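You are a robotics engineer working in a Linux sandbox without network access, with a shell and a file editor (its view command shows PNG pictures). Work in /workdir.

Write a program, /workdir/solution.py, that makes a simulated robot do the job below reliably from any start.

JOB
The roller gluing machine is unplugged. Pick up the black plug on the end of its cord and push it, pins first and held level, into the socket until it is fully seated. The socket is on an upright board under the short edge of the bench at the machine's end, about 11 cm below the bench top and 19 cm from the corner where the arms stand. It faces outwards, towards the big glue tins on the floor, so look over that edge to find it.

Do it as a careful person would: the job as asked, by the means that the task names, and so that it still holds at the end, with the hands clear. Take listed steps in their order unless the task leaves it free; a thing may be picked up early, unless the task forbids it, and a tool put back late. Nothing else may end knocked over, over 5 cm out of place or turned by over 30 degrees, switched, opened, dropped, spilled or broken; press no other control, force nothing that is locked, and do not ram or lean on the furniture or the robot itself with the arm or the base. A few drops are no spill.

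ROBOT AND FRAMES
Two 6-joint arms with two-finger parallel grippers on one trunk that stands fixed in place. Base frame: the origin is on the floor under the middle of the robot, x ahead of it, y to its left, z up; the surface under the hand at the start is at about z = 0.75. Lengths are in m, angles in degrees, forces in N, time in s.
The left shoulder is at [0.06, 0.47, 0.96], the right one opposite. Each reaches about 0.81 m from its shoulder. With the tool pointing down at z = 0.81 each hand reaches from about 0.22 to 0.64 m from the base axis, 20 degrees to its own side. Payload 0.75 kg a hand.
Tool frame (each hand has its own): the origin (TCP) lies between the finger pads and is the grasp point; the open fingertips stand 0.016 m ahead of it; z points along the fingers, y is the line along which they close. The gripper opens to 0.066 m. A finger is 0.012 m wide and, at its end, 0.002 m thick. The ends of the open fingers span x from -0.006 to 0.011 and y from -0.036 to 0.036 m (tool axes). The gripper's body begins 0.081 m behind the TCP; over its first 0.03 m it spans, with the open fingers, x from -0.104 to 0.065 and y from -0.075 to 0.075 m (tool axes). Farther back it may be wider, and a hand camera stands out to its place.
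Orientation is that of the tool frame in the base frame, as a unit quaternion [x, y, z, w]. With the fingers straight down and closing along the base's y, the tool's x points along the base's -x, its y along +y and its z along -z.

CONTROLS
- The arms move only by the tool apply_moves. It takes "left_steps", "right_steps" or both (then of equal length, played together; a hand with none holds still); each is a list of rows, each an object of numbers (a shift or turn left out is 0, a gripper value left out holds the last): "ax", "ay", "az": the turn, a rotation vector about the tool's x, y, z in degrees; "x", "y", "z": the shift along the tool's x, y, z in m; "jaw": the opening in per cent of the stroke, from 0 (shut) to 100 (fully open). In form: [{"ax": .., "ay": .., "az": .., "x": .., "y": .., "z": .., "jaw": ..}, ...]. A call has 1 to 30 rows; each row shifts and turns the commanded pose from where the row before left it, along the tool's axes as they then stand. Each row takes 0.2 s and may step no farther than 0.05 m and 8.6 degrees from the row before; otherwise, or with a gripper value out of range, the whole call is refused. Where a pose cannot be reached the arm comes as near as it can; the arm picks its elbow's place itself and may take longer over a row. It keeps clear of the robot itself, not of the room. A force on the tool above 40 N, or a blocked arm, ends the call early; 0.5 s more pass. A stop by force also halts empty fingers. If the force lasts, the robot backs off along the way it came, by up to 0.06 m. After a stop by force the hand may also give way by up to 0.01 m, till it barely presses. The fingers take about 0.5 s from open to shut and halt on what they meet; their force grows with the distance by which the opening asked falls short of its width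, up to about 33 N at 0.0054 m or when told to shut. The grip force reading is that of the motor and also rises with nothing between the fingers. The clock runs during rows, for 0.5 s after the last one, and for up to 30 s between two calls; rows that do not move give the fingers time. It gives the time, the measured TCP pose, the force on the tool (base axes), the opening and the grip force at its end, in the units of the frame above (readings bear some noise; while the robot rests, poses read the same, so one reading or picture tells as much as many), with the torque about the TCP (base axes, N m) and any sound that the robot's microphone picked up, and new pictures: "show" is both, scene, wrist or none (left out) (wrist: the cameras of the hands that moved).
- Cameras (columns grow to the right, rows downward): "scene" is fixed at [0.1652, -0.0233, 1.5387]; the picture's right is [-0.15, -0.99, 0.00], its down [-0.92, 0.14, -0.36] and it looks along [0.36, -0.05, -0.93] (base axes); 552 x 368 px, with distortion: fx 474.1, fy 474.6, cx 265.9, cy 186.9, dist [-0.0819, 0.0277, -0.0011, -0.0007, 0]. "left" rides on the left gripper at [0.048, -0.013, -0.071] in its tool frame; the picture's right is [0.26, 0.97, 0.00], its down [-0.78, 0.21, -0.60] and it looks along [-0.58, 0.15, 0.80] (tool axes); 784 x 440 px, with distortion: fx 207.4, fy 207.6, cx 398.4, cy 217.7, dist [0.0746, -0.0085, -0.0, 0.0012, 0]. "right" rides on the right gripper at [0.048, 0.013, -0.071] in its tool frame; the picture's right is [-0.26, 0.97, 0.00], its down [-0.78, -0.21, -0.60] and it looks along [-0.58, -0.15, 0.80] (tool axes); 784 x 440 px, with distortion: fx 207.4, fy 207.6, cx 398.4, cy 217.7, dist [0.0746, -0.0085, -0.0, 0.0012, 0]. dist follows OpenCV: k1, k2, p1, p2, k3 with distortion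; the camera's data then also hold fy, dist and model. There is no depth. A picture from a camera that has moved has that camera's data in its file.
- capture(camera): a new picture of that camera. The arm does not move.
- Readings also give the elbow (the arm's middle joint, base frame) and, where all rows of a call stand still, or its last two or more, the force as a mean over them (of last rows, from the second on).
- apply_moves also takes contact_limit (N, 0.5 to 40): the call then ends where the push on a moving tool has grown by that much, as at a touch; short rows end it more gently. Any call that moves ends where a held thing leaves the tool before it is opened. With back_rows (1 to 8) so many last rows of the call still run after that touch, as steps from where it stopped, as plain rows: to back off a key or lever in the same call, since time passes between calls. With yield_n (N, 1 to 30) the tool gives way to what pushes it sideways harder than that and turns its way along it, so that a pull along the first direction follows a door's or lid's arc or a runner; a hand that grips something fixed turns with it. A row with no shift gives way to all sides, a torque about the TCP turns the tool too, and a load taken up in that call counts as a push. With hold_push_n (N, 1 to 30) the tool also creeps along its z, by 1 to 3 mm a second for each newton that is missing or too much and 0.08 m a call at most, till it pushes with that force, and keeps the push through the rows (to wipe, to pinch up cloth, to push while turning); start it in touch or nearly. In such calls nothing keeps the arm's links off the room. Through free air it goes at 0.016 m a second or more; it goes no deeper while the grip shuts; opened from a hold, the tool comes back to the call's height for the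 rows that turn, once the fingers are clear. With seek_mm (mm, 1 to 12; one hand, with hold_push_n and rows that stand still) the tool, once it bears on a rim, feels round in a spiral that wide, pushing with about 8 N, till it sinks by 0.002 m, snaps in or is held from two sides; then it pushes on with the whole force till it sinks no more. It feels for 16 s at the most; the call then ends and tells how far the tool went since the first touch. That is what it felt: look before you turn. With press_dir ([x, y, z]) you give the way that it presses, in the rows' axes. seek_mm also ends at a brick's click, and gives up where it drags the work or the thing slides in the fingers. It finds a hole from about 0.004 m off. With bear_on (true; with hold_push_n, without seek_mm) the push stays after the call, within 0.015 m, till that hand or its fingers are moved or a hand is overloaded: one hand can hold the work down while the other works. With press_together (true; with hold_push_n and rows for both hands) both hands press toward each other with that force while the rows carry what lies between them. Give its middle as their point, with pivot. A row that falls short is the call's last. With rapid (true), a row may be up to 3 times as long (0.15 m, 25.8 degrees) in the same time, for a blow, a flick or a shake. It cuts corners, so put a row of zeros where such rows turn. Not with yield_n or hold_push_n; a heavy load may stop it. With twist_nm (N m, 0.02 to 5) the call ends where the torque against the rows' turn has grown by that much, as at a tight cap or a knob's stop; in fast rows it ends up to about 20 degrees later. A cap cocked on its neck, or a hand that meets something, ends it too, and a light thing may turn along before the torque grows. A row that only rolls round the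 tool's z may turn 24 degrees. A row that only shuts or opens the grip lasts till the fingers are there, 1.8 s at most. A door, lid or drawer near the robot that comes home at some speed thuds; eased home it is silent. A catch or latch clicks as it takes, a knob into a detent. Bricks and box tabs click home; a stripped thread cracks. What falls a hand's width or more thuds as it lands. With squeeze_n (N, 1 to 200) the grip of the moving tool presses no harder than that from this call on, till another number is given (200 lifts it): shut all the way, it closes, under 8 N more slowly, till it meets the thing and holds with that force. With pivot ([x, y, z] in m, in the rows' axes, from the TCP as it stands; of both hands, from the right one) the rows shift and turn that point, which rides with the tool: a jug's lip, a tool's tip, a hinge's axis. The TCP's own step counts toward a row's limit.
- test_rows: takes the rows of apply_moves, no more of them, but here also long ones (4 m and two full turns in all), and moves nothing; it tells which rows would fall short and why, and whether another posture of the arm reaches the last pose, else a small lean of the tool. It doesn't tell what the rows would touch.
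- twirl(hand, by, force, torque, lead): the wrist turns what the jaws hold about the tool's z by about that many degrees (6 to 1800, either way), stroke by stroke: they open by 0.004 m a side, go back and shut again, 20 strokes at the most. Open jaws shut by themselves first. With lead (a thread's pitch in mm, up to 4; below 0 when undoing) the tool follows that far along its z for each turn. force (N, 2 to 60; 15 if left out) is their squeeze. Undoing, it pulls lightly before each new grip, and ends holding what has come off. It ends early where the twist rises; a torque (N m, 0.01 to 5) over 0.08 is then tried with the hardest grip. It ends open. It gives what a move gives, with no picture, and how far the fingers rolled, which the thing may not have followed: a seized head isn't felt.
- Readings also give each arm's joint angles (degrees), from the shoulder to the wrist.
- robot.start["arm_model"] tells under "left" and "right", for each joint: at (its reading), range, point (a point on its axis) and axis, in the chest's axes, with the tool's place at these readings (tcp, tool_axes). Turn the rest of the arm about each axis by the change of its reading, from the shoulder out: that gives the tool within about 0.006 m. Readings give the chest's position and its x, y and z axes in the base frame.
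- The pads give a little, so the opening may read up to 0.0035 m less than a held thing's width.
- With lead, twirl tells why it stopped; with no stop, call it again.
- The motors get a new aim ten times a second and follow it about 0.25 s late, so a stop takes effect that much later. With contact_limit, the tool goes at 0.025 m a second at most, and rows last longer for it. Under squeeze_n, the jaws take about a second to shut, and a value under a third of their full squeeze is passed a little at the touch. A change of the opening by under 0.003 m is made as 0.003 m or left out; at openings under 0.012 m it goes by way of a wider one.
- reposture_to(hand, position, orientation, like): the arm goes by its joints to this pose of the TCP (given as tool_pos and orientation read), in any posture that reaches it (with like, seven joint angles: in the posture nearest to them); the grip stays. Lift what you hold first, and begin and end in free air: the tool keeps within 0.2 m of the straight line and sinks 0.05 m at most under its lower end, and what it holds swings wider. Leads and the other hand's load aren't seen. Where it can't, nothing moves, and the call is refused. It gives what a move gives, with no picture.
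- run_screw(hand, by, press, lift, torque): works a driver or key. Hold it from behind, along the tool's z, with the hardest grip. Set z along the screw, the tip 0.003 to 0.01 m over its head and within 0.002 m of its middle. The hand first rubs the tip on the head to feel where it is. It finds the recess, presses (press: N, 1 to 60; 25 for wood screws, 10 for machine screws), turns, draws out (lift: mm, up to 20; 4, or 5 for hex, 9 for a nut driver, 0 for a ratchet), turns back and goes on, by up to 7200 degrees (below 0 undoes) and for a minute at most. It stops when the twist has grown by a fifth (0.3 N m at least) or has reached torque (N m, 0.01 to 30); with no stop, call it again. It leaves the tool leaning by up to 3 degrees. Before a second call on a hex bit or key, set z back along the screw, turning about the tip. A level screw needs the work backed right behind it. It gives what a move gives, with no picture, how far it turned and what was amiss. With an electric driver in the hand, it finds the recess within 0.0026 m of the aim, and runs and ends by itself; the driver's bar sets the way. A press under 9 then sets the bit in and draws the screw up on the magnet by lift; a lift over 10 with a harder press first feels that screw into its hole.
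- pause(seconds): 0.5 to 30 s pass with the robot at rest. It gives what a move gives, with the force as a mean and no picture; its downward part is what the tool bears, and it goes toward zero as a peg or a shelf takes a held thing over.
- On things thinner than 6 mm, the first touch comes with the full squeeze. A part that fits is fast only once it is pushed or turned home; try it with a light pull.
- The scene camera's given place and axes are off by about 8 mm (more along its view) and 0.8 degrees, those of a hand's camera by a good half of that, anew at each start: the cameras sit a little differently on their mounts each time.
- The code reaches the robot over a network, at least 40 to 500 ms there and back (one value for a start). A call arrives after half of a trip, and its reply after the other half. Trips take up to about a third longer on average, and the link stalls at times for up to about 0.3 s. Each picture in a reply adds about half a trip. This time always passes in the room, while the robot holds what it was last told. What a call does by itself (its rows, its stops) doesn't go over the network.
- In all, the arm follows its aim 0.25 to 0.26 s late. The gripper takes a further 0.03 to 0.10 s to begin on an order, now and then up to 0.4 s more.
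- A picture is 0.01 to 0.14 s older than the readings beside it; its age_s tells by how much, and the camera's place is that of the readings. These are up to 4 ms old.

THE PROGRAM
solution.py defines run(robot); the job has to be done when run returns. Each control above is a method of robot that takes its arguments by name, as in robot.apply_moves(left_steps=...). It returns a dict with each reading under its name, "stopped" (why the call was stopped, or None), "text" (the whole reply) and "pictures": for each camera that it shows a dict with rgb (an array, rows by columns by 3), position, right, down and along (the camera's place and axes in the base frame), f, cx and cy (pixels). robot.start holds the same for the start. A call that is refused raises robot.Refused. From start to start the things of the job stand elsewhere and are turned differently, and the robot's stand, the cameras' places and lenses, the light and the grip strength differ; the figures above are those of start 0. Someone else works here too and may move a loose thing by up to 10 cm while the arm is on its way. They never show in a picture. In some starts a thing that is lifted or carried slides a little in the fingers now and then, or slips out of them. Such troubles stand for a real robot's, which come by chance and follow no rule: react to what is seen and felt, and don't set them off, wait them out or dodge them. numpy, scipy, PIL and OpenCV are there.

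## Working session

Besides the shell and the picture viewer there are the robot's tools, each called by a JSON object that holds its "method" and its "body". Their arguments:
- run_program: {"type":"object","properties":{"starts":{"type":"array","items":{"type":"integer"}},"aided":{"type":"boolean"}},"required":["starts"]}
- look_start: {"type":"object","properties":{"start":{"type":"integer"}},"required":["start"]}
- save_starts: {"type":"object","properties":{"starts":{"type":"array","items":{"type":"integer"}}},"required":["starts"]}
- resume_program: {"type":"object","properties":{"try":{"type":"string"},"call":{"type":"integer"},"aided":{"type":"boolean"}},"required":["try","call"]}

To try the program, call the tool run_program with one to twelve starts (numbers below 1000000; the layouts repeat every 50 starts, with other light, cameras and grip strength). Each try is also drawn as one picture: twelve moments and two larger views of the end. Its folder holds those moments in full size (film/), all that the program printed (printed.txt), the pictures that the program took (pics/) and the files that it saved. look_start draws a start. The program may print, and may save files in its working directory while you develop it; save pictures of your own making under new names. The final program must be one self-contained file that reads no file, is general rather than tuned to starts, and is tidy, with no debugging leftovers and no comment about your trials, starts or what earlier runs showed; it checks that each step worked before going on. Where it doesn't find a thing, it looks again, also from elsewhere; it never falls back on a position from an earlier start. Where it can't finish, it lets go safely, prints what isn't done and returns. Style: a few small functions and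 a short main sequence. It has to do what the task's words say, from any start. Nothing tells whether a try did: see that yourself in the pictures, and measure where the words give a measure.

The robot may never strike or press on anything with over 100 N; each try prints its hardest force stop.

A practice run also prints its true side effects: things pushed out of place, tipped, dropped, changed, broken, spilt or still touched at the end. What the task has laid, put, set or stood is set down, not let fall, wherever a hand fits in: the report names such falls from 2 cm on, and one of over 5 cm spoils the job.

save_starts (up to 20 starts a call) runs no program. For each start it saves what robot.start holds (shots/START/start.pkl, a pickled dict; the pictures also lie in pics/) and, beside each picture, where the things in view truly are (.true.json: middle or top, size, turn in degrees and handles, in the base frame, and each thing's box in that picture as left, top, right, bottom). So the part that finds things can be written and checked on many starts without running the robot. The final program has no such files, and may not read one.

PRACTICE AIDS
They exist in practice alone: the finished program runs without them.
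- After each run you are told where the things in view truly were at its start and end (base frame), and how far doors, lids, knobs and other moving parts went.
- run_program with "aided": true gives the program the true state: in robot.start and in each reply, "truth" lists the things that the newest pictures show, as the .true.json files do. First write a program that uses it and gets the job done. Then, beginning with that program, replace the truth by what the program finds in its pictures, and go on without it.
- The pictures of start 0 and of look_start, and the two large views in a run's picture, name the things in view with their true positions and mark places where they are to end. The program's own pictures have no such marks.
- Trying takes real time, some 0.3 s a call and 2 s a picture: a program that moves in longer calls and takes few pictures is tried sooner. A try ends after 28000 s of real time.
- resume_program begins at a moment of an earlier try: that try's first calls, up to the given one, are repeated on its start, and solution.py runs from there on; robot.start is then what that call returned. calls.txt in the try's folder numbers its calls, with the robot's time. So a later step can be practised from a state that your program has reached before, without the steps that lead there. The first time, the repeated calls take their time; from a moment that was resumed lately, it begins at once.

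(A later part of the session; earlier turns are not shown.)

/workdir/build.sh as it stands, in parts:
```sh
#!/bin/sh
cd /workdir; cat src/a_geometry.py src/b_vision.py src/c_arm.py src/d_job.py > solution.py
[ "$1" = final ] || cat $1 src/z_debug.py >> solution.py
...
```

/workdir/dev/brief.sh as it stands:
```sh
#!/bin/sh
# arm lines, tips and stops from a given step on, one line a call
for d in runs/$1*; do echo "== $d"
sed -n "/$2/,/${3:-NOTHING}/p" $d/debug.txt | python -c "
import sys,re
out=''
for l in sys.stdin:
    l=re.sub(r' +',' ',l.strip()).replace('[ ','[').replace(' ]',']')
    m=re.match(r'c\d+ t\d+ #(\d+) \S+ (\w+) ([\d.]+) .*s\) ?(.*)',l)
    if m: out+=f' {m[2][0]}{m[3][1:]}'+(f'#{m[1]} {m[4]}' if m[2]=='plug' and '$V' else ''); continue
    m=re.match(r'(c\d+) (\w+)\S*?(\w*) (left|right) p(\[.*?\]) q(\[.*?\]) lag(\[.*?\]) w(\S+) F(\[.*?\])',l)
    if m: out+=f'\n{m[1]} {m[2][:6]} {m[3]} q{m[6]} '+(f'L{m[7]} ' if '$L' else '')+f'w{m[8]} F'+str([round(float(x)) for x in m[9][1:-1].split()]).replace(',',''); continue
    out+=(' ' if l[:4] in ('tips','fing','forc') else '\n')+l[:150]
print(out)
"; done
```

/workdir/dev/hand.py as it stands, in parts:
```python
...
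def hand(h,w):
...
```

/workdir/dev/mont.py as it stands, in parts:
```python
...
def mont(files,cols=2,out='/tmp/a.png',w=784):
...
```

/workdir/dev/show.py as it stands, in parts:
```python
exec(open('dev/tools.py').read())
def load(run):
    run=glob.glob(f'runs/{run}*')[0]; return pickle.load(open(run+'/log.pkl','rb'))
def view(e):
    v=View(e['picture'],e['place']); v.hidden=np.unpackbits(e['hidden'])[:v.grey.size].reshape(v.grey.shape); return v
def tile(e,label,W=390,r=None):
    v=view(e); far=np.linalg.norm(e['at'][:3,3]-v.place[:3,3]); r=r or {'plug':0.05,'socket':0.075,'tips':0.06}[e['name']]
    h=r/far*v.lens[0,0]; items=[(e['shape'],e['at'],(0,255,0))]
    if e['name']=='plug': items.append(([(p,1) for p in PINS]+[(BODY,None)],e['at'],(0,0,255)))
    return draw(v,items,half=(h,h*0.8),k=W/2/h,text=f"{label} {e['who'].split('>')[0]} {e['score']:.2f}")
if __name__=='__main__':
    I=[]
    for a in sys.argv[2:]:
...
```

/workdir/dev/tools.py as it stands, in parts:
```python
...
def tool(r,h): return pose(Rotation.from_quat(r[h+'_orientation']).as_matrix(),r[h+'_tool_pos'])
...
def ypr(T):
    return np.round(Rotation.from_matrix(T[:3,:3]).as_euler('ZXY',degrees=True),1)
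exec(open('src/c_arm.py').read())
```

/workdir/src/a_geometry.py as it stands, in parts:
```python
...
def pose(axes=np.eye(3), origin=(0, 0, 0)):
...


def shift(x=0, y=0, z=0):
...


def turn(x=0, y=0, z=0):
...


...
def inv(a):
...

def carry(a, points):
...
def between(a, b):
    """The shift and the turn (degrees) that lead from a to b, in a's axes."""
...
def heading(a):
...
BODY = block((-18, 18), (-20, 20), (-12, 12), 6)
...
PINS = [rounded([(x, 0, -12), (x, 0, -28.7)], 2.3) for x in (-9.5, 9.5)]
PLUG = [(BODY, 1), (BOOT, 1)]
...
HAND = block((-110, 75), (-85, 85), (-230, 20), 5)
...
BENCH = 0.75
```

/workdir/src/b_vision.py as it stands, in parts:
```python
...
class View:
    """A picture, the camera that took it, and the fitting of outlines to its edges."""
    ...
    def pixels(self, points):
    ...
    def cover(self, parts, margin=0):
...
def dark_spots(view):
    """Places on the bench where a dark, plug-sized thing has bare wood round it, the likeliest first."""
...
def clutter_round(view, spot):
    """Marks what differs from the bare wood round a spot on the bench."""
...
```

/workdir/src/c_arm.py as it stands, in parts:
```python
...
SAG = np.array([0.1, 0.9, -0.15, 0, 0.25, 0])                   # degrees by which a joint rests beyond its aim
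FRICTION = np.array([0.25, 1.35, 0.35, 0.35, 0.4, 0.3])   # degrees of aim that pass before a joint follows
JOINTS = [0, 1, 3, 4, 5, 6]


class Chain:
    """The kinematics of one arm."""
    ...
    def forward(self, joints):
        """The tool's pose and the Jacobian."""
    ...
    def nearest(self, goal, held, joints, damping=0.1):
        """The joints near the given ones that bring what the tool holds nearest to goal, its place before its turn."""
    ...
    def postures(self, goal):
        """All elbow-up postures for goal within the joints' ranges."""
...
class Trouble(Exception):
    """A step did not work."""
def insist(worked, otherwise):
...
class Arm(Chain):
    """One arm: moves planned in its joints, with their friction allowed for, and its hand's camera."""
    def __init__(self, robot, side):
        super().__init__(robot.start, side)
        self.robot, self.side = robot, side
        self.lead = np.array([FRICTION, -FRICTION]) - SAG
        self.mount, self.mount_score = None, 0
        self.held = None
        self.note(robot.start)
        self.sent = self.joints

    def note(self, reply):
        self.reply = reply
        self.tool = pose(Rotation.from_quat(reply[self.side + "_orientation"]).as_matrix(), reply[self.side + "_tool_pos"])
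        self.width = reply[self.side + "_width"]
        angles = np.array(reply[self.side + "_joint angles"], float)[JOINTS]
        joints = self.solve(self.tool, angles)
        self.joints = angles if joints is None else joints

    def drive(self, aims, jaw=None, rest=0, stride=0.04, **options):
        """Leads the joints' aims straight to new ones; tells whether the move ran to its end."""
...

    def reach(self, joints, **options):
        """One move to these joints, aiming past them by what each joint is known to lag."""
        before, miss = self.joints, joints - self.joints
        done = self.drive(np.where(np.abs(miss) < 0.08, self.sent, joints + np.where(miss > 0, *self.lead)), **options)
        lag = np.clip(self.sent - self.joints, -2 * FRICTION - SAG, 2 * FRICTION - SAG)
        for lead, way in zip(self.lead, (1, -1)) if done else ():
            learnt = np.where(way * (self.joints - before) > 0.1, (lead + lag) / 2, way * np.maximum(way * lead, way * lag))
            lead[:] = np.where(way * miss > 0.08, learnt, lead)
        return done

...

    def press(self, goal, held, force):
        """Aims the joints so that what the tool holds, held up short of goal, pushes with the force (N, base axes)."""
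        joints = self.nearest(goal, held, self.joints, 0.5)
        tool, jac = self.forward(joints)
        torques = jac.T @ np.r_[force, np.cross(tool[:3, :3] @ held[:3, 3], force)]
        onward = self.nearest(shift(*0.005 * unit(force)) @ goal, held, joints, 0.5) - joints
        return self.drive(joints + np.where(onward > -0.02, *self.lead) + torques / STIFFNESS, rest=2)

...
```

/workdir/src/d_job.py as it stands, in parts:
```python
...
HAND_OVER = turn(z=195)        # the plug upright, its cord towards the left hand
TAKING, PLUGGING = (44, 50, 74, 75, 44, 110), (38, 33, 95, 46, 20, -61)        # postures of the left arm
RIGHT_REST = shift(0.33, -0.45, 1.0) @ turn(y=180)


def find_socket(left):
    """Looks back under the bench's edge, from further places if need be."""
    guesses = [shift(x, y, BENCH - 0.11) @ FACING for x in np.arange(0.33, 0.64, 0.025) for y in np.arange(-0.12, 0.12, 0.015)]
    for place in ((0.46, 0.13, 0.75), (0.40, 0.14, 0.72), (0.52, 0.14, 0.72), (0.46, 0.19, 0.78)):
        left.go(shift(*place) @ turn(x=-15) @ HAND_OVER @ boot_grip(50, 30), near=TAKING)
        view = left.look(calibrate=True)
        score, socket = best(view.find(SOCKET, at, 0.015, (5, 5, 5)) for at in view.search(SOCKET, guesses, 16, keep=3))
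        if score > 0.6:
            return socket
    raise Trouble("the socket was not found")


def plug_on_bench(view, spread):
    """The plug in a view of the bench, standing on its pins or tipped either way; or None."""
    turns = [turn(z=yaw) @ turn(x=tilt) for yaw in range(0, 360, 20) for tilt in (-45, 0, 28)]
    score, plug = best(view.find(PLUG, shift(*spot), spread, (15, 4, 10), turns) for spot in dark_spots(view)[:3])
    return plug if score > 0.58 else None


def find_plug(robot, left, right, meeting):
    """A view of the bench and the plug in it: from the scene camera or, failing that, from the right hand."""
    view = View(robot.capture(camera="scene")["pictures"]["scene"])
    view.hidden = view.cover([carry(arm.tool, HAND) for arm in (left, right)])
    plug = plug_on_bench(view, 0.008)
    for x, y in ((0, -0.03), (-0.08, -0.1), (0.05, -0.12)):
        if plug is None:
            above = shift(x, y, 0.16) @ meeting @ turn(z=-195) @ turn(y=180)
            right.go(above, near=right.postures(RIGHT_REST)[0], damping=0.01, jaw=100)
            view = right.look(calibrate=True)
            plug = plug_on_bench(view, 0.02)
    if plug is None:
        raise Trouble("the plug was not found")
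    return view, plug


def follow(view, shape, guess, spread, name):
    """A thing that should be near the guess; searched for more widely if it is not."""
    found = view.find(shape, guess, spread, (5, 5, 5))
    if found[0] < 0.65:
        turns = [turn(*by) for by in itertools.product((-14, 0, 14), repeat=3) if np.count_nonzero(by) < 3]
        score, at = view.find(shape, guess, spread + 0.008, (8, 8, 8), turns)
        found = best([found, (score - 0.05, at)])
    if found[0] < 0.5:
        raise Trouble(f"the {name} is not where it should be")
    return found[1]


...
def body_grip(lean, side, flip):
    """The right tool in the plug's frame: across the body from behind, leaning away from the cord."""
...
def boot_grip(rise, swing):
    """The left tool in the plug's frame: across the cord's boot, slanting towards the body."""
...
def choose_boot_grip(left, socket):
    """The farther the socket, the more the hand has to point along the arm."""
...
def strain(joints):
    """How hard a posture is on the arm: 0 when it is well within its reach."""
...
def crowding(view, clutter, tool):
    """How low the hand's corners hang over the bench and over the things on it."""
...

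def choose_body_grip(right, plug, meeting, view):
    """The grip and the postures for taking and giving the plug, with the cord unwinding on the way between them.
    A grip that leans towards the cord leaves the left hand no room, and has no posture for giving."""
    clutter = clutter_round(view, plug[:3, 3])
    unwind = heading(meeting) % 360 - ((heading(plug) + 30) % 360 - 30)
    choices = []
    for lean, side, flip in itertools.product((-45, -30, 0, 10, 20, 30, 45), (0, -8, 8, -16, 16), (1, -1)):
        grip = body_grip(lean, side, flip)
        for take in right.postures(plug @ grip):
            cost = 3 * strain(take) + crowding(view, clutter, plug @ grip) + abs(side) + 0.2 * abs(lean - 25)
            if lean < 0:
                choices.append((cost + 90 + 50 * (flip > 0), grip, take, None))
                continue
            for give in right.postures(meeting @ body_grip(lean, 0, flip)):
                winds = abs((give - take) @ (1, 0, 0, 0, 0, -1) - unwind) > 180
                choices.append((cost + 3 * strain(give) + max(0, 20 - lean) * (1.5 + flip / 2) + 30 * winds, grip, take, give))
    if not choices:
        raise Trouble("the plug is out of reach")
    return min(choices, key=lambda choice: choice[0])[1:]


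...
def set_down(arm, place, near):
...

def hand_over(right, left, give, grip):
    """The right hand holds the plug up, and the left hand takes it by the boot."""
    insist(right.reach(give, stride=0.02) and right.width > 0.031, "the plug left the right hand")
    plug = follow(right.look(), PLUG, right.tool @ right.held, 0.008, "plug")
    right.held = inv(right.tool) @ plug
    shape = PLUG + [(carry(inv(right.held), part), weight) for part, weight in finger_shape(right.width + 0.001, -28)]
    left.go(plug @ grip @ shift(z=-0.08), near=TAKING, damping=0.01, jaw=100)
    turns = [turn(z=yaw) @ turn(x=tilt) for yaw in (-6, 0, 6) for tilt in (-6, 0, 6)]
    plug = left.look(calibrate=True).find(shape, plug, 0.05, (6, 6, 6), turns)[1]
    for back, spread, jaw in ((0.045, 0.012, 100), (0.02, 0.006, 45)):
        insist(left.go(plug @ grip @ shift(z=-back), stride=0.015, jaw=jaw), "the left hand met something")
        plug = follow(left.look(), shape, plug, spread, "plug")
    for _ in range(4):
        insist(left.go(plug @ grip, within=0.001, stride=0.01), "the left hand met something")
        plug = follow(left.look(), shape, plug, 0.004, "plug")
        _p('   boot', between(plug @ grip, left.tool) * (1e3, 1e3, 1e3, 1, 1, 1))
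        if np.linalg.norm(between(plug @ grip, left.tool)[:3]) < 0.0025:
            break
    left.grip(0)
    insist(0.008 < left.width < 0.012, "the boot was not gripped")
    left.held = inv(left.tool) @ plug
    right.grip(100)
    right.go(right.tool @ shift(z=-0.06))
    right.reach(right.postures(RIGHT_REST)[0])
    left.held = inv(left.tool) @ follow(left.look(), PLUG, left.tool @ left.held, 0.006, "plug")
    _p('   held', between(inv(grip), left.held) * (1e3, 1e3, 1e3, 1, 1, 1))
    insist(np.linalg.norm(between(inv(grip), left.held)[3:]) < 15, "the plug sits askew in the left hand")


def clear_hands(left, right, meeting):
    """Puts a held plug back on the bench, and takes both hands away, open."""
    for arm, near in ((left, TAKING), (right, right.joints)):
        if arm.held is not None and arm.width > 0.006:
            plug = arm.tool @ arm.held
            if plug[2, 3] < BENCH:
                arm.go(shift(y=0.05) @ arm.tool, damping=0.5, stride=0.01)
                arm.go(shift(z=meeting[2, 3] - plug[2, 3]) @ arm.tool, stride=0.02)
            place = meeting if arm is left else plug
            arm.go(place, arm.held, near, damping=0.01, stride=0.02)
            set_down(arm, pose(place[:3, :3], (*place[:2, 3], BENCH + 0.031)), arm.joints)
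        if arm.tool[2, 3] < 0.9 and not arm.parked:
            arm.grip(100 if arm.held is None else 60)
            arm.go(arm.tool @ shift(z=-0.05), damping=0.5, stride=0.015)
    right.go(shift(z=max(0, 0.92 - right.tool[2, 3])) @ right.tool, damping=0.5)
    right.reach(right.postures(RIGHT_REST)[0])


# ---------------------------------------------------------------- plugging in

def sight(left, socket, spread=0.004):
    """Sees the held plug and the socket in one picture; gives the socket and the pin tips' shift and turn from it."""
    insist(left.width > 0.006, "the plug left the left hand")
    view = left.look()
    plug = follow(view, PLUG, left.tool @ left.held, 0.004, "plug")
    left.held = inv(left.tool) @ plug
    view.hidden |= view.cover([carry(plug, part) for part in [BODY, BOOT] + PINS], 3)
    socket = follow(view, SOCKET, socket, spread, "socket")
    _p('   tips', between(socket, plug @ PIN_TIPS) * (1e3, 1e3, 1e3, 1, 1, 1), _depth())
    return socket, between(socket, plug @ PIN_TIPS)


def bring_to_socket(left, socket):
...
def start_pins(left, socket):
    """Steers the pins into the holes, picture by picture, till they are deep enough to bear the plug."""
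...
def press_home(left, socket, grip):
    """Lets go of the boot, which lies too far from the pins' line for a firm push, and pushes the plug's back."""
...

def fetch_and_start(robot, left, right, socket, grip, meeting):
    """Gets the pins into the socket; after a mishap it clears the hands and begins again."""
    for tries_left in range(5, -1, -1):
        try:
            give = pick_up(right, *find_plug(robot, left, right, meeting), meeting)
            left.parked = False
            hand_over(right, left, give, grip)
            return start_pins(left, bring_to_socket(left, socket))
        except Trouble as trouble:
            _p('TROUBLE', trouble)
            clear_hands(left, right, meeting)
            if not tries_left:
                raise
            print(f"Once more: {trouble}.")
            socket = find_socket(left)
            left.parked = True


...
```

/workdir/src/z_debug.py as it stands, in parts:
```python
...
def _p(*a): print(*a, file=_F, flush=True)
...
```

```bash
cd /workdir && V=1 dev/brief.sh 024_start3 "find_plug" "hand_over" | cut -c1-250 | head -64
```

```text
== runs/024_start3
 p.73#4 T[443. -60. 766.] y-55.0 t45 p.33#5 T[443. -60. 766.] y-55.0 t45 p.31#6 T[443. -60. 766.] y-55.0 t45
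c5 fetch_ reach q[44.7 56.1 31. 1.7 94.6 11.8] w66.0 F[-23 -22 -3] t.82 p.75#8 T[443. -60. 766.] y-55.0 t45 p.59#9 T[443. -60. 766.] y-55.0 t45 p.26#10 T[443. -60. 766.] y-55.0 t45
grip [4.4 -4.8 7.] [-0.3 0.7 -0.7] [40.4 58.9 49.4 15.2 75.5 1.8] None
c7 fetch_ reach q[40.5 52.9 42.6 14.3 88.1 5.6] w66.0 F[26 23 -1]
c8 fetch_ reach q[40.4 55. 47.6 15.1 81.2 3.6] w66.0 F[-1 -1 4] t.91 p.74#12 T[443. -60. 766.] y-55.0 t45
c10 fetch_ reach q[41.2 56.9 49.3 14.4 76.7 1.2] w66.0 F[5 2 4] t.91 p.72#14 T[443. -60. 766.] y-55.0 t45
c12 fetch_ reach q[41.5 58.6 49.6 14.3 74.3 -0.2] w66.0 F[3 2 5]
c13 fetch_ grip q[41.4 58.5 50.2 14.8 73.7 -0.5] w36.0 F[2 1 6]
c14 fetch_ reach q[41.4 56.5 49. 14.2 77.1 0.6] w36.0 F[7 6 -7]
c15 fetch_ reach q[43.2 34.9 117.8 -18.7 -34.2 16.3] w35.5 F[9 8 -12]
c16 fetch_ reach q[43. 39.3 117.1 -17.4 -38.1 14.7] w35.5 F[-7 -7 8]
c17 fetch_ grip q[43.1 39.3 116.9 -17.4 -37.9 14.6] w65.5 F[-8 -7 7]
TROUBLE the plug had to be stood upright first
c18 fetch_ grip q[43.1 39.3 116.9 -17.4 -37.9 14.6] w65.5 F[-7 -6 7]
c19 fetch_ reach q[41.7 30.7 127.5 -18.6 -39.8 14.4] w65.5 F[7 8 -11]
c20 fetch_ reach q[42.3 12.5 130.4 -20.3 -30.9 18.1] w65.5 F[10 8 -8]
c21 fetch_ reach q[3.9 -15.9 118.5 0.7 76.8 3.4] w65.5 F[1 1 -8]
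c22 fetch_ reach q[15.4 57.4 93.3 87.2 69.6 66.7] w66.0 F[-8 2 7] t.63 s.82 s.82 s.82 p.74#19 T[437. -68. 766.] y-55.0 t45 p.33#20 T[437. -68. 766.] y-55.0 t45 p.34#21 T[437. -68. 766.] y-55.0 t45
c25 fetch_ reach q[41.4 50.3 42.5 9.1 87.9 8.5] w65.5 F[-23 -20 -3] t.87 p.76#23 T[437. -68. 766.] y-55.0 t45 p.40#24 T[437. -68. 766.] y-55.0 t45 p.48#25 T[437. -68. 766.] y-55.0 t45
grip [2.2 -5.1 7.3] [-0.1 0.7 -0.7] [43.1 56.9 52.7 7.7 74.3 6.1] None
c27 fetch_ reach q[43. 50.4 45.7 7.8 87.5 8.1] w65.5 F[18 14 2]
c28 fetch_ reach q[43.2 52.6 51.5 7.5 79.4 6.7] w65.5 F[4 2 5] t.91 p.73#27 T[437. -68. 766.] y-55.0 t45
c30 fetch_ reach q[44. 55.1 52.1 6.1 75.9 6.1] w65.5 F[0 -2 4] t.91 p.77#29 T[437. -68. 766.] y-55.0 t45
c32 fetch_ reach q[44. 56.5 53.1 6.3 72.8 5.] w65.5 F[2 3 4]
c33 fetch_ grip q[43.9 56.5 53.4 6.5 72.3 4.8] w36.6 F[-1 -1 4]
c34 fetch_ reach q[43.9 54.9 52. 6.3 75.7 5.3] w35.7 F[23 22 -6]
c35 fetch_ reach q[47.6 34.3 119.9 3.5 -33.8 0.5] w35.4 F[9 9 -12]
c36 fetch_ reach q[47.7 37.8 119. 3.9 -37.3 0.7] w35.4 F[-6 -6 10]
c37 fetch_ grip q[47.7 38. 118.9 3.1 -37.3 1.1] w66.0 F[-6 -6 8]
TROUBLE the plug had to be stood upright first
c38 fetch_ grip q[47.7 38. 118.9 3.1 -37.3 1.1] w66.0 F[-4 -6 8]
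c39 fetch_ reach q[48. 29.3 129.8 3.4 -39.2 1.] w66.0 F[9 8 -12]
c40 fetch_ reach q[47.9 11.1 132.1 3.7 -29. 0.5] w66.0 F[7 11 -7]
c41 fetch_ reach q[3.7 -15.7 118.7 0.3 76.6 3.4] w66.0 F[2 1 -8]
c42 fetch_ reach q[15.3 57.3 93.5 87. 69.1 66.5] w66.0 F[5 -1 2] t.65 s.86 s.86 s.86 p.75#34 T[449. -68. 766.] y-58.0 t45 p.33#35 T[449. -68. 766.] y-58.0 t45 p.39#36 T[449. -68. 766.] y-58.0 t45
c45 fetch_ reach q[40.8 53.3 37.1 8.2 90.2 10.8] w66.0 F[-23 -22 -4] t.83 p.77#38 T[449. -68. 766.] y-58.0 t45 p.42#39 T[449. -68. 766.] y-58.0 t45 p.37#40 T[449. -68. 766.] y-58.0 t45
grip [4.4 -4.8 7.] [-0.3 0.7 -0.7] [39.4 58.4 50.7 15.3 74.8 2.7] None
c47 fetch_ reach q[39.6 53. 43.5 14.3 87.7 6.1] w66.0 F[24 21 -1]
c48 fetch_ reach q[39.5 54.5 48.8 15.4 80.5 4.1] w66.0 F[-4 -2 5] t.91 p.77#42 T[449. -68. 766.] y-58.0 t45
c50 fetch_ reach q[40.3 55.7 51.5 13.7 74.6 2.4] w66.0 F[4 2 5] t.91 p.73#44 T[449. -68. 766.] y-58.0 t45
c52 fetch_ reach q[40.3 57.9 50.6 14.2 73.2 1.6] w66.0 F[-19 -18 5]
c53 fetch_ reach q[40.3 58. 51.1 14.5 72.7 2.1] w66.0 F[-7 -8 4]
c54 fetch_ reach q[40.3 58.1 51.2 14. 73.4 1.8] w66.0 F[14 11 -6]
c55 fetch_ reach q[40.3 58.2 51. 14.1 73.1 1.8] w66.0 F[16 13 -5]
c56 fetch_ grip q[40.4 58. 51.2 14.5 72.9 1.7] w36.5 F[14 11 -2]
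c57 fetch_ reach q[40.4 55.7 50.5 14.1 76.1 2.6] w36.4 F[5 5 -9]
c58 fetch_ reach q[43.3 34.6 118.5 -13.5 -34.6 13.4] w36.3 F[8 9 -13]
c59 fetch_ reach q[43.3 38.9 117.6 -12.2 -37.9 11.8] w36.3 F[-8 -7 8]
c60 fetch_ grip q[43.4 38.9 117.4 -12.3 -37.7 12.] w66.0 F[-8 -7 7]
TROUBLE the plug had to be stood upright first
c61 fetch_ grip q[43.4 38.9 117.4 -12.3 -37.7 12.] w66.0 F[-9 -7 7]
c62 fetch_ reach q[42.2 29.9 128.2 -13.4 -39.5 12.] w66.0 F[9 8 -11]
c63 fetch_ reach q[42.7 12.3 130.5 -14.4 -30. 14.5] w66.0 F[10 9 -8]
c64 fetch_ reach q[3.7 -15.7 118.4 0.8 76.5 3.1] w66.0 F[1 0 -8]
c65 fetch_ reach q[15.3 57.4 93.7 87.2 69.2 66.3] w66.0 F[5 -2 0] t.63 s.89 s.89 s.89 p.76#49 T[427. -85. 771.] y-55.0 t5 p.33#50 T[427. -85. 771.] y-55.0 t5 p.31#51 T[427. -85. 771.] y-55.0 t5
c68 fetch_ reach q[43.3 59.2 24.8 2.2 106.5 8.5] w66.0 F[-17 -17 -3] t.78 p.84#53 T[427. -85. 771.] y-55.0 t5 p.41#54 T[427. -85. 771.] y-55.0 t5 p.53#55 T[427. -85. 771.] y-55.0 t5
grip [2.2 12.2 7.9] [-0.1 -0.3 -0.9] [42.6 56. 52.1 7.1 81. 5.4] [37.9 36.3 83.9 23. 54. 100.1]
c70 fetch_ reach q[42.9 51.7 43.5 6.7 95.1 7.2] w66.0 F[24 23 0]
c71 fetch_ reach q[42.7 52.2 49.9 7. 86.6 6.1] w66.0 F[3 3 5] t.90 p.86#57 T[427. -85. 771.] y-55.0 t5
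c73 fetch_ reach q[42.7 57. 46.7 7.2 87.2 5.5] w66.0 F[-21 -18 2] t.91 p.85#59 T[427. -85. 771.] y-55.0 t5
c75 fetch_ reach q[42.7 61.8 41.6 7.9 89.8 5.4] w66.0 F[-22 -21 2]
c76 fetch_ grip q[42.7 62.2 40.8 8. 90.4 5.4] w36.7 F[-14 -12 4]
c77 fetch_ reach q[42.6 61. 38.4 8. 94.4 5.5] w36.7 F[-1 0 -10]
```

```bash
cd /workdir && ls runs/024_start3 runs/024_start3/film | head -40; grep -n "set_down" runs/024_start3/debug.txt | cut -c1-200
```

```text
runs/024_start3:
calls.txt
ckpt101.pkl
ckpt118.pkl
debug.txt
film
film.png
log.pkl
pics
printed.txt
solution.py

runs/024_start3/film:
00_0s.png
01_16s.png
02_35s.png
03_50s.png
04_66s.png
05_86s.png
06_107s.png
07_130s.png
08_149s.png
09_178s.png
10_212s.png
11_239s.png
26:  c15 fetch_and_start>pick_up>set_down>go>reach right p[420.3 -82.  807.4] q[ 43.2  34.9 117.8 -18.7 -34.2  16.3] lag[-0.1 -1.7  0.7 -0.3 -1.1  0. ] w35.5 F[  8.9   7.9 -12.4] {'stride': 0.02}
27:  c16 fetch_and_start>pick_up>set_down>go>reach right p[420.2 -83.1 783.1] q[ 43.   39.3 117.1 -17.4 -38.1  14.7] lag[-0.2  0.5 -0.3  0.1 -0.2 -0.4] w35.5 F[-7.4 -6.8  7.6] {'stride': 0.01}
28:  c17 fetch_and_start>pick_up>set_down>grip right p[420.6 -82.8 783.2] q[ 43.1  39.3 116.9 -17.4 -37.9  14.6] lag[-0.2  0.5 -0.2  0.1 -0.4 -0.3] w65.5 F[-7.8 -6.6  6.9] {'jaw': 100, 'rest': 2}
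58:  c35 fetch_and_start>pick_up>set_down>go>reach right p[416.8 -89.6 803.8] q[ 47.6  34.3 119.9   3.5 -33.8   0.5] lag[ 0.1 -1.6  0.6 -0.1 -0.9 -0.2] w35.4 F[  8.7   8.6 -12.2] {'stride': 0.02}
59:  c36 fetch_and_start>pick_up>set_down>go>reach right p[418.4 -88.6 786.9] q[ 47.7  37.8 119.    3.9 -37.3   0.7] lag[-0.1  1.  -0.3 -0.7 -0.4  0.2] w35.4 F[-5.6 -6.4  9.5] {'stride': 0.01}
60:  c37 fetch_and_start>pick_up>set_down>grip right p[417.4 -87.8 785.6] q[ 47.7  38.  118.9   3.1 -37.3   1.1] lag[-0.   0.8 -0.3  0.1 -0.4 -0.2] w66.0 F[-5.8 -6.4  8.1] {'jaw': 100, 'rest': 2}
93:  c58 fetch_and_start>pick_up>set_down>go>reach right p[426.3 -88.5 808.9] q[ 43.3  34.6 118.5 -13.5 -34.6  13.4] lag[ 0.  -1.7  0.6  0.3 -0.9 -0.5] w36.3 F[  8.2   9.  -12.9] {'stride': 0.02}
94:  c59 fetch_and_start>pick_up>set_down>go>reach right p[426.  -89.4 784.3] q[ 43.3  38.9 117.6 -12.2 -37.9  11.8] lag[-0.2  0.7 -0.3  0.  -0.4 -0.3] w36.3 F[-7.9 -6.9  8.2] {'stride': 0.01}
95:  c60 fetch_and_start>pick_up>set_down>grip right p[426.2 -88.  785.3] q[ 43.4  38.9 117.4 -12.3 -37.7  12. ] lag[-0.3  0.7 -0.1  0.1 -0.6 -0.5] w66.0 F[-8.3 -6.7  7.1] {'jaw': 100, 'rest': 2}
```

```bash
cd /workdir && V=1 dev/brief.sh 024_start2 "find_plug" | cut -c1-330 | head -8; cat > /tmp/t.py <<'EOF'
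exec(open('dev/show.py').read().split("if __name__")[0])
L=load('024_start2'); I=[]
for i,e in enumerate(L[:12]):
    if e['name']=='plug': print(i,e['who'],round(e['score'],2),e['at'][:3,3],ypr(e['at']))
for i in (4,8):
    v=view(L[i]); im=np.ascontiguousarray(v.rgb[...,::-1].astype('u1')); im[v.hidden>0,0]=200
    for u in v.pixels(dark_spots(v)): cv2.circle(im,tuple(int(a) for a in u),6,(0,255,0),2)
    I.append(im)
mont(I,2,w=780)
EOF
python /tmp/t.py
```

```text
== runs/024_start2
 p.76#4 T[475. -37. 771.] y89.0 t0 p.35#5 T[475. -37. 771.] y89.0 t0 p.32#6 T[475. -37. 771.] y89.0 t0
c5 fetch_ reach q[55.2 36.8 79.1 -50. 41.6 85.8] w66.0 F[-10 -14 2] t.78 p.54#8 T[475. -37. 771.] y89.0 t0 p.28#9 T[475. -37. 771.] y89.0 t0 p.56#10 T[475. -37. 771.] y89.0 t0
TROUBLE the plug is no longer where it was seen
c7 fetch_ grip q[55.3 36.9 78.9 -50.3 41.6 86.] w66.0 F[-10 -14 3]
c8 fetch_ reach q[58.3 29.9 83.9 -48.7 45.4 85.8] w66.0 F[11 15 -4]
c9 fetch_ reach q[58.3 29.9 84. -48.7 45.5 85.8] w66.0 F[11 16 -4]
c10 fetch_ reach q[3.7 -16.2 118.3 0.6 76.9 3.7] w66.0 F[13 2 2]
4 fetch_and_start>find_plug>plug_on_bench>best 0.76 [ 0.494  -0.0366  0.7746] [ 88.1 -44.3  -7.9]
5 fetch_and_start>find_plug>plug_on_bench>best 0.35 [0.5589 0.1251 0.7722] [-93.8  31.8  -3. ]
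6 fetch_and_start>find_plug>plug_on_bench>best 0.32 [ 0.1718 -0.4874  0.7783] [-179.7   -0.6   -0. ]
8 fetch_and_start>pick_up>plug_on_bench>best 0.54 [ 0.5891 -0.1077  0.778 ] [-71.3 -43.1   3.7]
9 fetch_and_start>pick_up>plug_on_bench>best 0.28 [ 0.5194 -0.1302  0.7848] [117.6  24.5   2.6]
10 fetch_and_start>pick_up>plug_on_bench>best 0.56 [ 0.5855 -0.0261  0.7671] [110.3  32.   -7.6]
```

View /tmp/a.png

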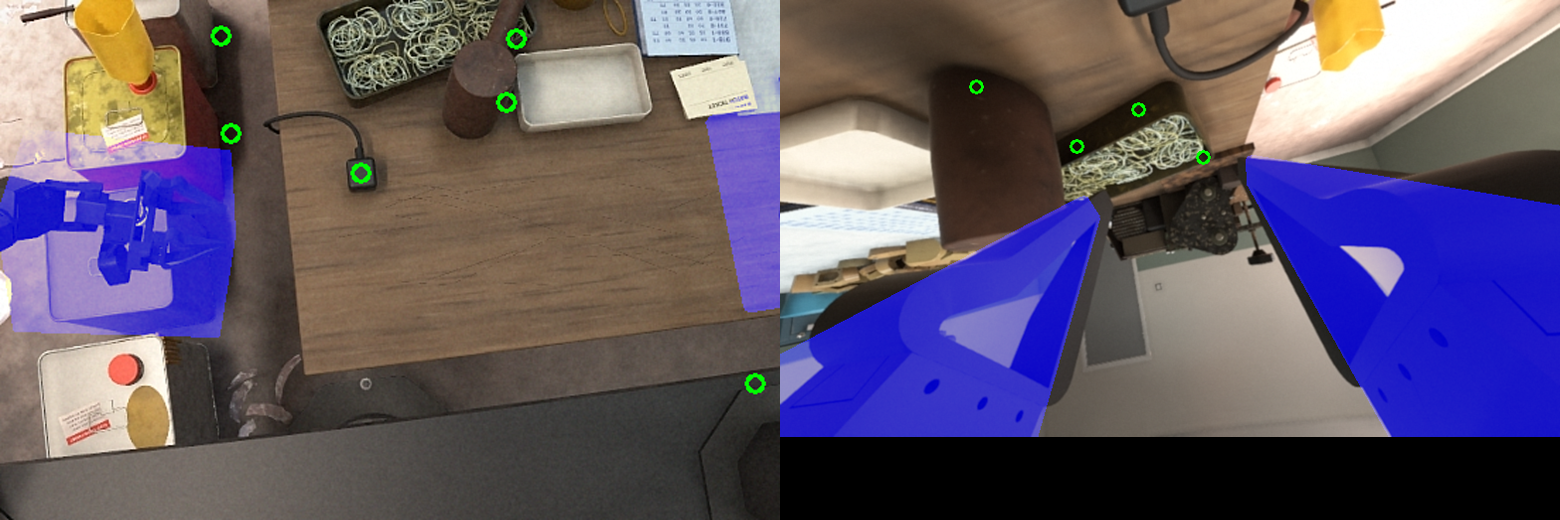

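```bash
cd /workdir && cp -r src src_024 && python - <<'EOF'
import re
p='src/c_arm.py'; s=open(p).read()
old=s[s.index("    def reach(self, joints, **options):"):s.index("    def press(self, goal, held, force):")]
new='''    def lead_to(self, joints, **options):
        """One move to these joints, aiming past them by what each joint is known to lag."""
        before, miss = self.joints, joints - self.joints
        done = self.drive(np.where(np.abs(miss) < 0.08, self.sent, joints + np.where(miss > 0, *self.lead)), **options)
        lag = np.clip(self.sent - self.joints, -2 * FRICTION - SAG, 2 * FRICTION - SAG)
        for lead, way in zip(self.lead, (1, -1)) if done else ():
            learnt = np.where(way * (self.joints - before) > 0.1, (lead + lag) / 2, way * np.maximum(way * lead, way * lag))
            lead[:] = np.where(way * miss > 0.08, learnt, lead)
        return done

    def reach(self, joints, within=1.0, **options):
        """Moves to these joints and, given a tolerance (m), corrects till the tool rests that near.
        With the elbow nearly straight, friction alone can read as a blow, so a stop there is not final."""
        for _ in range(4):
            done = self.lead_to(joints, **options)
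            near = np.linalg.norm(between(self.tool, self.forward(joints)[0])[:3]) < within
            if (done and near) or (not done and self.joints[2] > STRETCHED):
                break
        return done

    def go(self, goal, held=np.eye(4), near=None, damping=0.1, **options):
        """Moves what the tool holds to goal, in the posture that it has or in one near the given joints."""
        return self.reach(self.nearest(goal, held, self.joints if near is None else np.array(near, float), damping), **options)

'''
s=s.replace(old,new)
s=s.replace("JOINTS = [0, 1, 3, 4, 5, 6]\n","JOINTS = [0, 1, 3, 4, 5, 6]\nSTRETCHED = 50\n")
s=s.replace("        self.held = None\n        self.note(robot.start)","        self.held, self.taken_at = None, None\n        self.note(robot.start)")
s=s.replace('''        self.held = None

    def look''','''        self.held = None

    def take(self, thing, narrowest, widest):
        """Shuts the fingers on a thing at this pose; tells whether they met it."""
        self.grip(0)
        if narrowest < self.width < widest:
            self.held, self.taken_at = inv(self.tool) @ thing, self.joints
        return self.holds()

    def holds(self):
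        return self.held is not None and self.width > 0.006

    def look''')
open(p,'w').write(s)

p='src/d_job.py'; s=open(p).read()
s=s.replace('''RIGHT_REST = shift(0.33, -0.45, 1.0) @ turn(y=180)
''','''RESTING = np.array([4, -16, 118, 0, 77, 4])                                    # posture of the right arm
RAISING = np.array([0, -12, 0, 0, 0, 0])
SURVEY = turn(z=45) @ turn(y=160) @ shift(0.03, 0, -0.13)                      # the right tool, looking at the origin
''')
s=s.replace("return plug if score > 0.58 else None","return plug if score > 0.6 else None")
old=s[s.index("def find_plug("):s.index("def follow(")]
new='''def find_plug(robot, left, right, meeting):
    """The plug as the right hand sees it, and the scene camera's view, shifted to agree with that."""
    scene = View(robot.capture(camera="scene")["pictures"]["scene"])
    scene.hidden = scene.cover([carry(arm.tool, HAND) for arm in (left, right)])
    seen = plug_on_bench(scene, 0.008)
    spots = [shift(x, y, -0.045) @ meeting for x, y in ((0, 0), (-0.08, -0.08), (0.06, 0.03))]
    for spot in spots if seen is None else [seen] + spots:
        right.go(shift(*spot[:3, 3]) @ SURVEY, near=(45, 40, 70, 0, 60, 0), damping=0.01, jaw=100)
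        plug = plug_on_bench(right.look(calibrate=True), 0.025)
        if plug is not None:
            if spot is seen and np.linalg.norm((plug - seen)[:2, 3]) < 0.05:
                scene.place = shift(*(plug - seen)[:3, 3]) @ scene.place
            return scene, plug
    raise Trouble("the plug was not found")


'''
s=s.replace(old,new)
old=s[s.index("def choose_body_grip("):s.index("def hand_over(")]
new='''def choose_body_grip(right, plug, meeting, scene):
    """The grip, the postures for taking and giving the plug, and whether the left hand can take it then.
    The cord unwinds on the way. A grip that leans towards the cord leaves the left hand no room,
    and only serves to turn a tipped plug round."""
    clutter = clutter_round(scene, plug[:3, 3])
    unwind = heading(meeting) % 360 - ((heading(plug) + 30) % 360 - 30)
    turned = pose((turn(z=unwind - 30) @ plug)[:3, :3], meeting[:3, 3])
    choices = []
    for lean, side, flip in itertools.product((-45, -30, 0, 10, 20, 30, 45), (0, -8, 8, -16, 16), (1, -1)):
        grip = body_grip(lean, side, flip)
        gives = right.postures((meeting if lean >= 0 else turned) @ body_grip(lean, 0, flip))
        for take, give in itertools.product(right.postures(plug @ grip), gives):
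            cost = 3 * (strain(take) + strain(give)) + crowding(scene, clutter, plug @ grip) + abs(side) + 0.2 * abs(lean - 25)
            cost += max(0, 20 - lean) * (1.5 + flip / 2) if lean >= 0 else 100
            cost += 30 * (abs((give - take) @ (1, 0, 0, 0, 0, -1) - unwind) > 180)
            choices.append((cost, grip, take, give, lean >= 0))
    if not choices:
        raise Trouble("the plug is out of reach")
    return min(choices, key=lambda choice: choice[0])[1:]


def pick_up(right, scene, plug, meeting):
    """Takes the plug by its body and holds it up for the left hand."""
    grip, take, give, leaves_room = choose_body_grip(right, plug, meeting, scene)
    _p('grip', between(np.eye(4), grip)[:3] * 1000, grip[:3, 2], take, give, leaves_room)
    right.reach(take + RAISING)
    for height, spread in ((0.05, 0.02), (0.02, 0.006)):
        insist(right.go(shift(z=height) @ plug @ grip, near=take, stride=0.02), "the right hand met something")
        plug = follow(right.look(calibrate=True), PLUG, plug, spread, "plug")
    insist(right.go(plug @ grip, within=0.002, stride=0.015), "the right hand met something")
    insist(right.take(plug, 0.031, 0.040), "the plug was not gripped")
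    insist(right.go(shift(z=0.03) @ right.tool, stride=0.015), "the plug was not lifted")
    insist(right.reach(give, stride=0.02) and right.width > 0.031, "the plug left the right hand")
    right.held = inv(right.tool) @ follow(right.look(), PLUG, right.tool @ right.held, 0.008, "plug")
    insist(leaves_room, "the plug had to be turned round first")


'''
s=s.replace(old,new)
s=s.replace('''def hand_over(right, left, give, grip):
    """The right hand holds the plug up, and the left hand takes it by the boot."""
    insist(right.reach(give, stride=0.02) and right.width > 0.031, "the plug left the right hand")
    plug = follow(right.look(), PLUG, right.tool @ right.held, 0.008, "plug")
    right.held = inv(right.tool) @ plug
''','''def hand_over(right, left, grip):
    """The left hand takes the plug by the boot, and the right hand goes to rest."""
    plug = right.tool @ right.held
''')
s=s.replace('''    left.grip(0)
    insist(0.008 < left.width < 0.012, "the boot was not gripped")
    left.held = inv(left.tool) @ plug
''','''    insist(left.take(plug, 0.008, 0.012), "the boot was not gripped")
''')
s=s.replace("    right.reach(right.postures(RIGHT_REST)[0])\n    left.held","    right.reach(RESTING)\n    left.held")
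old=s[s.index("def clear_hands("):s.index("# ---------------------------------------------------------------- plugging in")]
new='''def set_down(arm):
    """Lowers the held plug on to the bench."""
    height = carry(arm.tool @ arm.held, np.vstack([BODY] + PINS))[:, 2].min() - BENCH
    arm.go(shift(z=-height) @ arm.tool, stride=0.01)


def clear_hands(left, right):
    """Puts a held plug back on the bench, and takes both hands away, open."""
    if left.holds() and left.tool[2, 3] < BENCH:
        left.go(shift(y=0.05) @ left.tool, damping=0.5, stride=0.01)
        left.go(shift(z=0.16) @ left.tool, stride=0.02)
    if left.holds():
        left.reach(left.taken_at, stride=0.02)
    for arm, jaw in ((left, 45), (right, 100)):
        if arm.holds():
            set_down(arm)
        arm.grip(jaw)
        arm.go(arm.tool @ shift(z=-0.05), damping=0.5, stride=0.015)
    right.reach(right.joints + RAISING)
    right.reach(RESTING)


'''
s=s.replace(old,new)
s=s.replace('insist(left.width > 0.006, "the plug left the left hand")','insist(left.holds(), "the plug left the left hand")')
old=s[s.index("def fetch_and_start("):]
new='''def fetch_and_start(robot, left, right, socket, grip):
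    """Gets the pins into the socket; after a mishap it clears the hands and begins again."""
    meeting = shift(socket[0, 3] - 0.06, socket[1, 3] - 0.10, BENCH + 0.07) @ HAND_OVER
    for tries_left in range(5, -1, -1):
        try:
            pick_up(right, *find_plug(robot, left, right, meeting), meeting)
            hand_over(right, left, grip)
            return start_pins(left, bring_to_socket(left, socket))
        except Trouble as trouble:
            _p('TROUBLE', trouble)
            if not tries_left:
                raise
            print(f"Once more: {trouble}.")
            clear_hands(left, right)
            socket = find_socket(left)


def run(robot):
    left, right = Arm(robot, "left"), Arm(robot, "right")
    try:
        right.reach(RESTING)
        socket = find_socket(left)
        grip = choose_boot_grip(left, socket)
        socket = fetch_and_start(robot, left, right, socket, grip)
        press_home(left, socket, grip)
        left.go(shift(-0.03, 0.06, 0.08) @ left.tool, damping=0.5)
        print("The plug is seated in the socket.")
    except (Trouble, robot.Refused) as trouble:
        print(f"The plug is not seated: {trouble}.")
        clear_hands(left, right)
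'''
s=s.replace(old,new)
s=s.replace("boot_grip(50, 30), near=TAKING)","boot_grip(50, 30), near=TAKING, jaw=100)")
open(p,'w').write(s)
EOF
cat > dev/grips.py <<'EOF'
exec(open('dev/hand.py').read().split("if __name__")[0]); exec(open('src/d_job.py').read())
np.set_printoptions(precision=0); import time
Rh=hand('right',0.033)
def mallet(tool,k):
    P=carry(tool,Rh[0]); dr=np.linalg.norm(P[:,:2]-k-(0.123,-0.236),axis=1)-0.039; dz=P[:,2]-0.87
    return round(1000*np.where((dr>0)&(dz>0),np.hypot(dr,dz),np.maximum(dr,dz)).min())
def path(right,a,b,k): return min(mallet(right.forward(q)[0],k) for q in np.linspace(a,b,12))
for s in [int(a) for a in sys.argv[1:]] or range(30):
    T={}
    for f in glob.glob(f'shots/{s}/pics/*.true.json'):
        d=json.load(open(f)); d=d if isinstance(d,list) else d.get('things',d)
        for t in d: T[t['name']]=t
    st=pickle.load(open(f'shots/{s}/start.pkl','rb')); right=Chain(st,'right'); p=T['roller gluing machine plug']
    k=np.array(T['wooden mallet']['centre'][:2])-(0.264,-0.314) if 'wooden mallet' in T else np.array([.48,.048])
    tilt=-45 if p['tilt']>40 else p['tilt']; plug=shift(*p['centre'])@turn(z=p['yaw'])@turn(x=tilt)@shift(z=0.0095)
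    meeting=shift(k[0]-0.06,k[1]-0.10,0.82)@HAND_OVER; scene=View(st['pictures']['scene'])
    for rep in range(2):
        grip,take,give,room=choose_body_grip(right,plug,meeting,scene)
        q=right.nearest(shift(*plug[:3,3])@SURVEY,np.eye(4),np.array((45, 40, 70, 0, 60, 0.)),0.01)
        print(s,round(p['yaw']),tilt,'survey',q,np.round(grip[:3,2]*10),take,give,room,'mallet',path(right,RESTING,q,k),path(right,q,take+RAISING,k),path(right,take+RAISING,take,k),path(right,take,give,k),'raised z',round(1000*right.forward(take+RAISING)[0][2,3]))
        if room: break
        plug=right.forward(give)[0]@inv(grip); plug[2,3]=0.775
EOF
python dev/grips.py
```

```text
0 -4 21 survey [ 43.  19. 100.   1.  41.  -3.] [ 0. -5. -9.] [ 46.  61.  41.  -6.  85. 140.] [ 31.  42.  75.  34.  58. -92.] True mallet 166 170 141 81 raised z 911
1 -123 4 survey [41. 23. 94.  2. 44. -6.] [-1. -3. -9.] [  35.   57.   51.   19.   72. -117.] [ 38.  35.  85.  23.  54. -80.] True mallet 98 102 49 49 raised z 914
2 89 0 survey [47. 26. 88. -1. 46.  2.] [ 0. -5. -9.] [ 55.  50.  69. -33.  49.  76.] [ 43.  34.  92.  38.  46. -87.] True mallet 61 85 93 73 raised z 916
3 -55 -45 survey [47. 21. 98. -1. 41.  3.] [ 0.  7. -7.] [47. 57. 51.  0. 72. 12.] [ 46.  40.  74.   0.  66. 150.] False mallet 127 156 124 91 raised z 904
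3 -55 -45 survey [ 46.  13. 111.  -1.  37.   1.] [ 0.  7. -7.] [ 46.  44.  75.   0.  60. 150.] [ 46.  40.  74.   0.  66. 150.] False mallet 152 143 111 111 raised z 895
4 -125 1 survey [42. 28. 84.  1. 47. -4.] [ -1.  -2. -10.] [  39.   64.   35.   11.   75. -108.] [ 46.  44.  67.   9.  64. -63.] True mallet 77 81 32 32 raised z 921
5 168 0 survey [ 36.  18. 102.   5.  41. -13.] [ 0. -3. -9.] [ 32.  42.  82.  21.  44. -59.] [ 38.  35.  85.  23.  54. -80.] True mallet 96 73 21 21 raised z 907
6 101 0 survey [41. 21. 97.  2. 42. -5.] [ 0. -3. -9.] [ 46.  44.  78. -17.  43.  46.] [ 38.  35.  85.  23.  54. -80.] True mallet 106 115 102 86 raised z 911
7 151 5 survey [ 35.   8. 116.   6.  36. -14.] [-1. -3. -9.] [ 39.  31. 102.  -3.  30. -19.] [ 42.  29.  96.  24.  48. -79.] True mallet 87 47 29 29 raised z 895
8 -54 -45 survey [ 54.  19. 102.  -5.  40.  12.] [ 0.  7. -7.] [52. 53. 59.  0. 68. 16.] [ 46.  40.  74.   0.  66. 150.] False mallet 153 202 168 107 raised z 901
8 -54 -45 survey [ 46.  13. 111.  -1.  37.   1.] [ 0.  5. -9.] [ 42.  38.  91.  13.  40. 138.] [ 42.  33.  90.  11.  46. 140.] False mallet 152 133 102 102 raised z 892
9 -85 6 survey [ 33.  21.  96.   6.  43. -16.] [  0.  -2. -10.] [35. 63. 37.  2. 83. 29.] [ 33.  39.  77.  11.  61. 103.] True mallet 127 118 82 55 raised z 914
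10 14 27 survey [ 48.  -8. 137.  -2.  31.   5.] [ 0. -3. -9.] [ 44.  24. 113.  10.  39. 113.] [ 37.  25. 105.  26.  46. -86.] True mallet 179 147 134 83 raised z 875
11 68 25 survey [ 30.   8. 116.   8.  36. -20.] [ 0. -7. -7.] [ 43.  35.  95. -26.  44.  83.] [  26.   28.  111.   63.   51. -125.] True mallet 76 68 55 45 raised z 894
12 116 14 survey [ 35.  10. 114.   6.  37. -14.] [ 0. -5. -9.] [39. 33. 99. -7. 33. 18.] [ 38.  29. 101.  40.  45. -95.] True mallet 81 48 33 33 raised z 897
13 -163 1 survey [ 51.  12. 111.  -3.  38.   8.] [ 3. -3. -9.] [ 39.  50.  67.  24.  73. -80.] [ 42.  41.  74.  21.  57. -73.] True mallet 173 128 81 81 raised z 899
14 91 0 survey [45. 26. 89. -0. 46. -0.] [ 1. -5. -9.] [ 51.  45.  79. -32.  34.  71.] [ 34.  35.  89.  37.  52. -93.] True mallet 107 138 138 80 raised z 915
15 8 27 survey [ 57.  16. 105.  -6.  40.  16.] [ 0. -3. -9.] [ 52.  46.  72.   6.  57. 131.] [ 38.  35.  85.  23.  54. -80.] True mallet 168 191 168 99 raised z 905
16 170 3 survey [ 29.  18. 102.   8.  42. -22.] [-1. -3. -9.] [ 30.  40.  86.  12.  38. -58.] [ 35.  43.  71.  22.  61. -80.] True mallet 115 68 44 44 raised z 907
17 -167 5 survey [ 52.  12. 110.  -4.  38.   9.] [-1. -5. -9.] [ 43.  35.  98.  34.  32. -85.] [ 38.  29. 101.  40.  45. -95.] True mallet 120 130 94 88 raised z 899
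18 49 1 survey [54. 30. 81. -4. 49. 11.] [ 3. -2. -9.] [ 56.  56.  53. -12.  57. 101.] [ 46.  44.  67.  10.  64. -63.] True mallet 118 177 132 110 raised z 922
19 -99 4 survey [ 45.  11. 112.  -0.  37.   0.] [ 0. -3. -9.] [  40.   51.   62.   12.   78. -135.] [ 38.  35.  85.  23.  54. -80.] True mallet 155 127 91 91 raised z 901
20 -84 30 survey [ 64.   5. 121. -11.  35.  26.] [ 0. -7. -7.] [  53.   42.   79.   12.   69. -139.] [  32.   31.  105.   63.   49. -119.] True mallet 167 189 166 60 raised z 891
21 87 4 survey [ 36.  13. 109.   5.  39. -13.] [ 0. -3. -9.] [ 43.  38.  87. -16.  44.  57.] [ 33.  31.  94.  24.  52. -87.] True mallet 121 119 99 88 raised z 902
22 57 27 survey [ 42.  11. 112.   2.  37.  -4.] [ 0. -3. -9.] [41. 44. 75.  8. 63. 70.] [ 38.  35.  85.  23.  54. -80.] True mallet 148 123 54 52 raised z 899
23 46 28 survey [ 34.  19. 100.   6.  41. -15.] [ 0. -5. -9.] [38. 53. 58. -2. 69. 82.] [ 34.  35.  89.  37.  51. -94.] True mallet 78 71 19 14 raised z 909
24 95 2 survey [ 50.   9. 114.  -3.  37.   7.] [ 0. -3. -9.] [ 54.  35.  95. -21.  40.  64.] [ 38.  35.  85.  23.  54. -80.] True mallet 174 188 158 102 raised z 897
25 102 0 survey [ 49.  15. 106.  -2.  39.   6.] [ 0. -3. -9.] [ 53.  38.  88. -21.  40.  56.] [ 42.  29.  96.  24.  48. -79.] True mallet 106 137 123 92 raised z 903
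26 -157 7 survey [ 35.  18. 102.   5.  41. -13.] [-3. -3. -9.] [ 34.  39.  86.  15.  37. -88.] [ 42.  41.  74.  21.  57. -73.] True mallet 93 53 20 20 raised z 907
27 64 27 survey [ 42.   1. 127.   2.  33.  -4.] [-3. -3. -9.] [43. 43. 78.  1. 76. 68.] [ 33.  31.  93.  24.  52. -87.] True mallet 190 147 101 97 raised z 886
28 26 29 survey [ 61.   9. 115.  -9.  37.  23.] [ 0. -7. -7.] [ 63.  47.  71. -13.  72. 132.] [  38.   35.   98.   63.   47. -112.] True mallet 160 197 157 60 raised z 896
29 115 9 survey [ 18.  19.  99.  13.  44. -35.] [ 0. -3. -9.] [25. 43. 78.  0. 48. -1.] [ 30.  38.  81.  23.  58. -87.] True mallet 80 33 19 20 raised z 908
```

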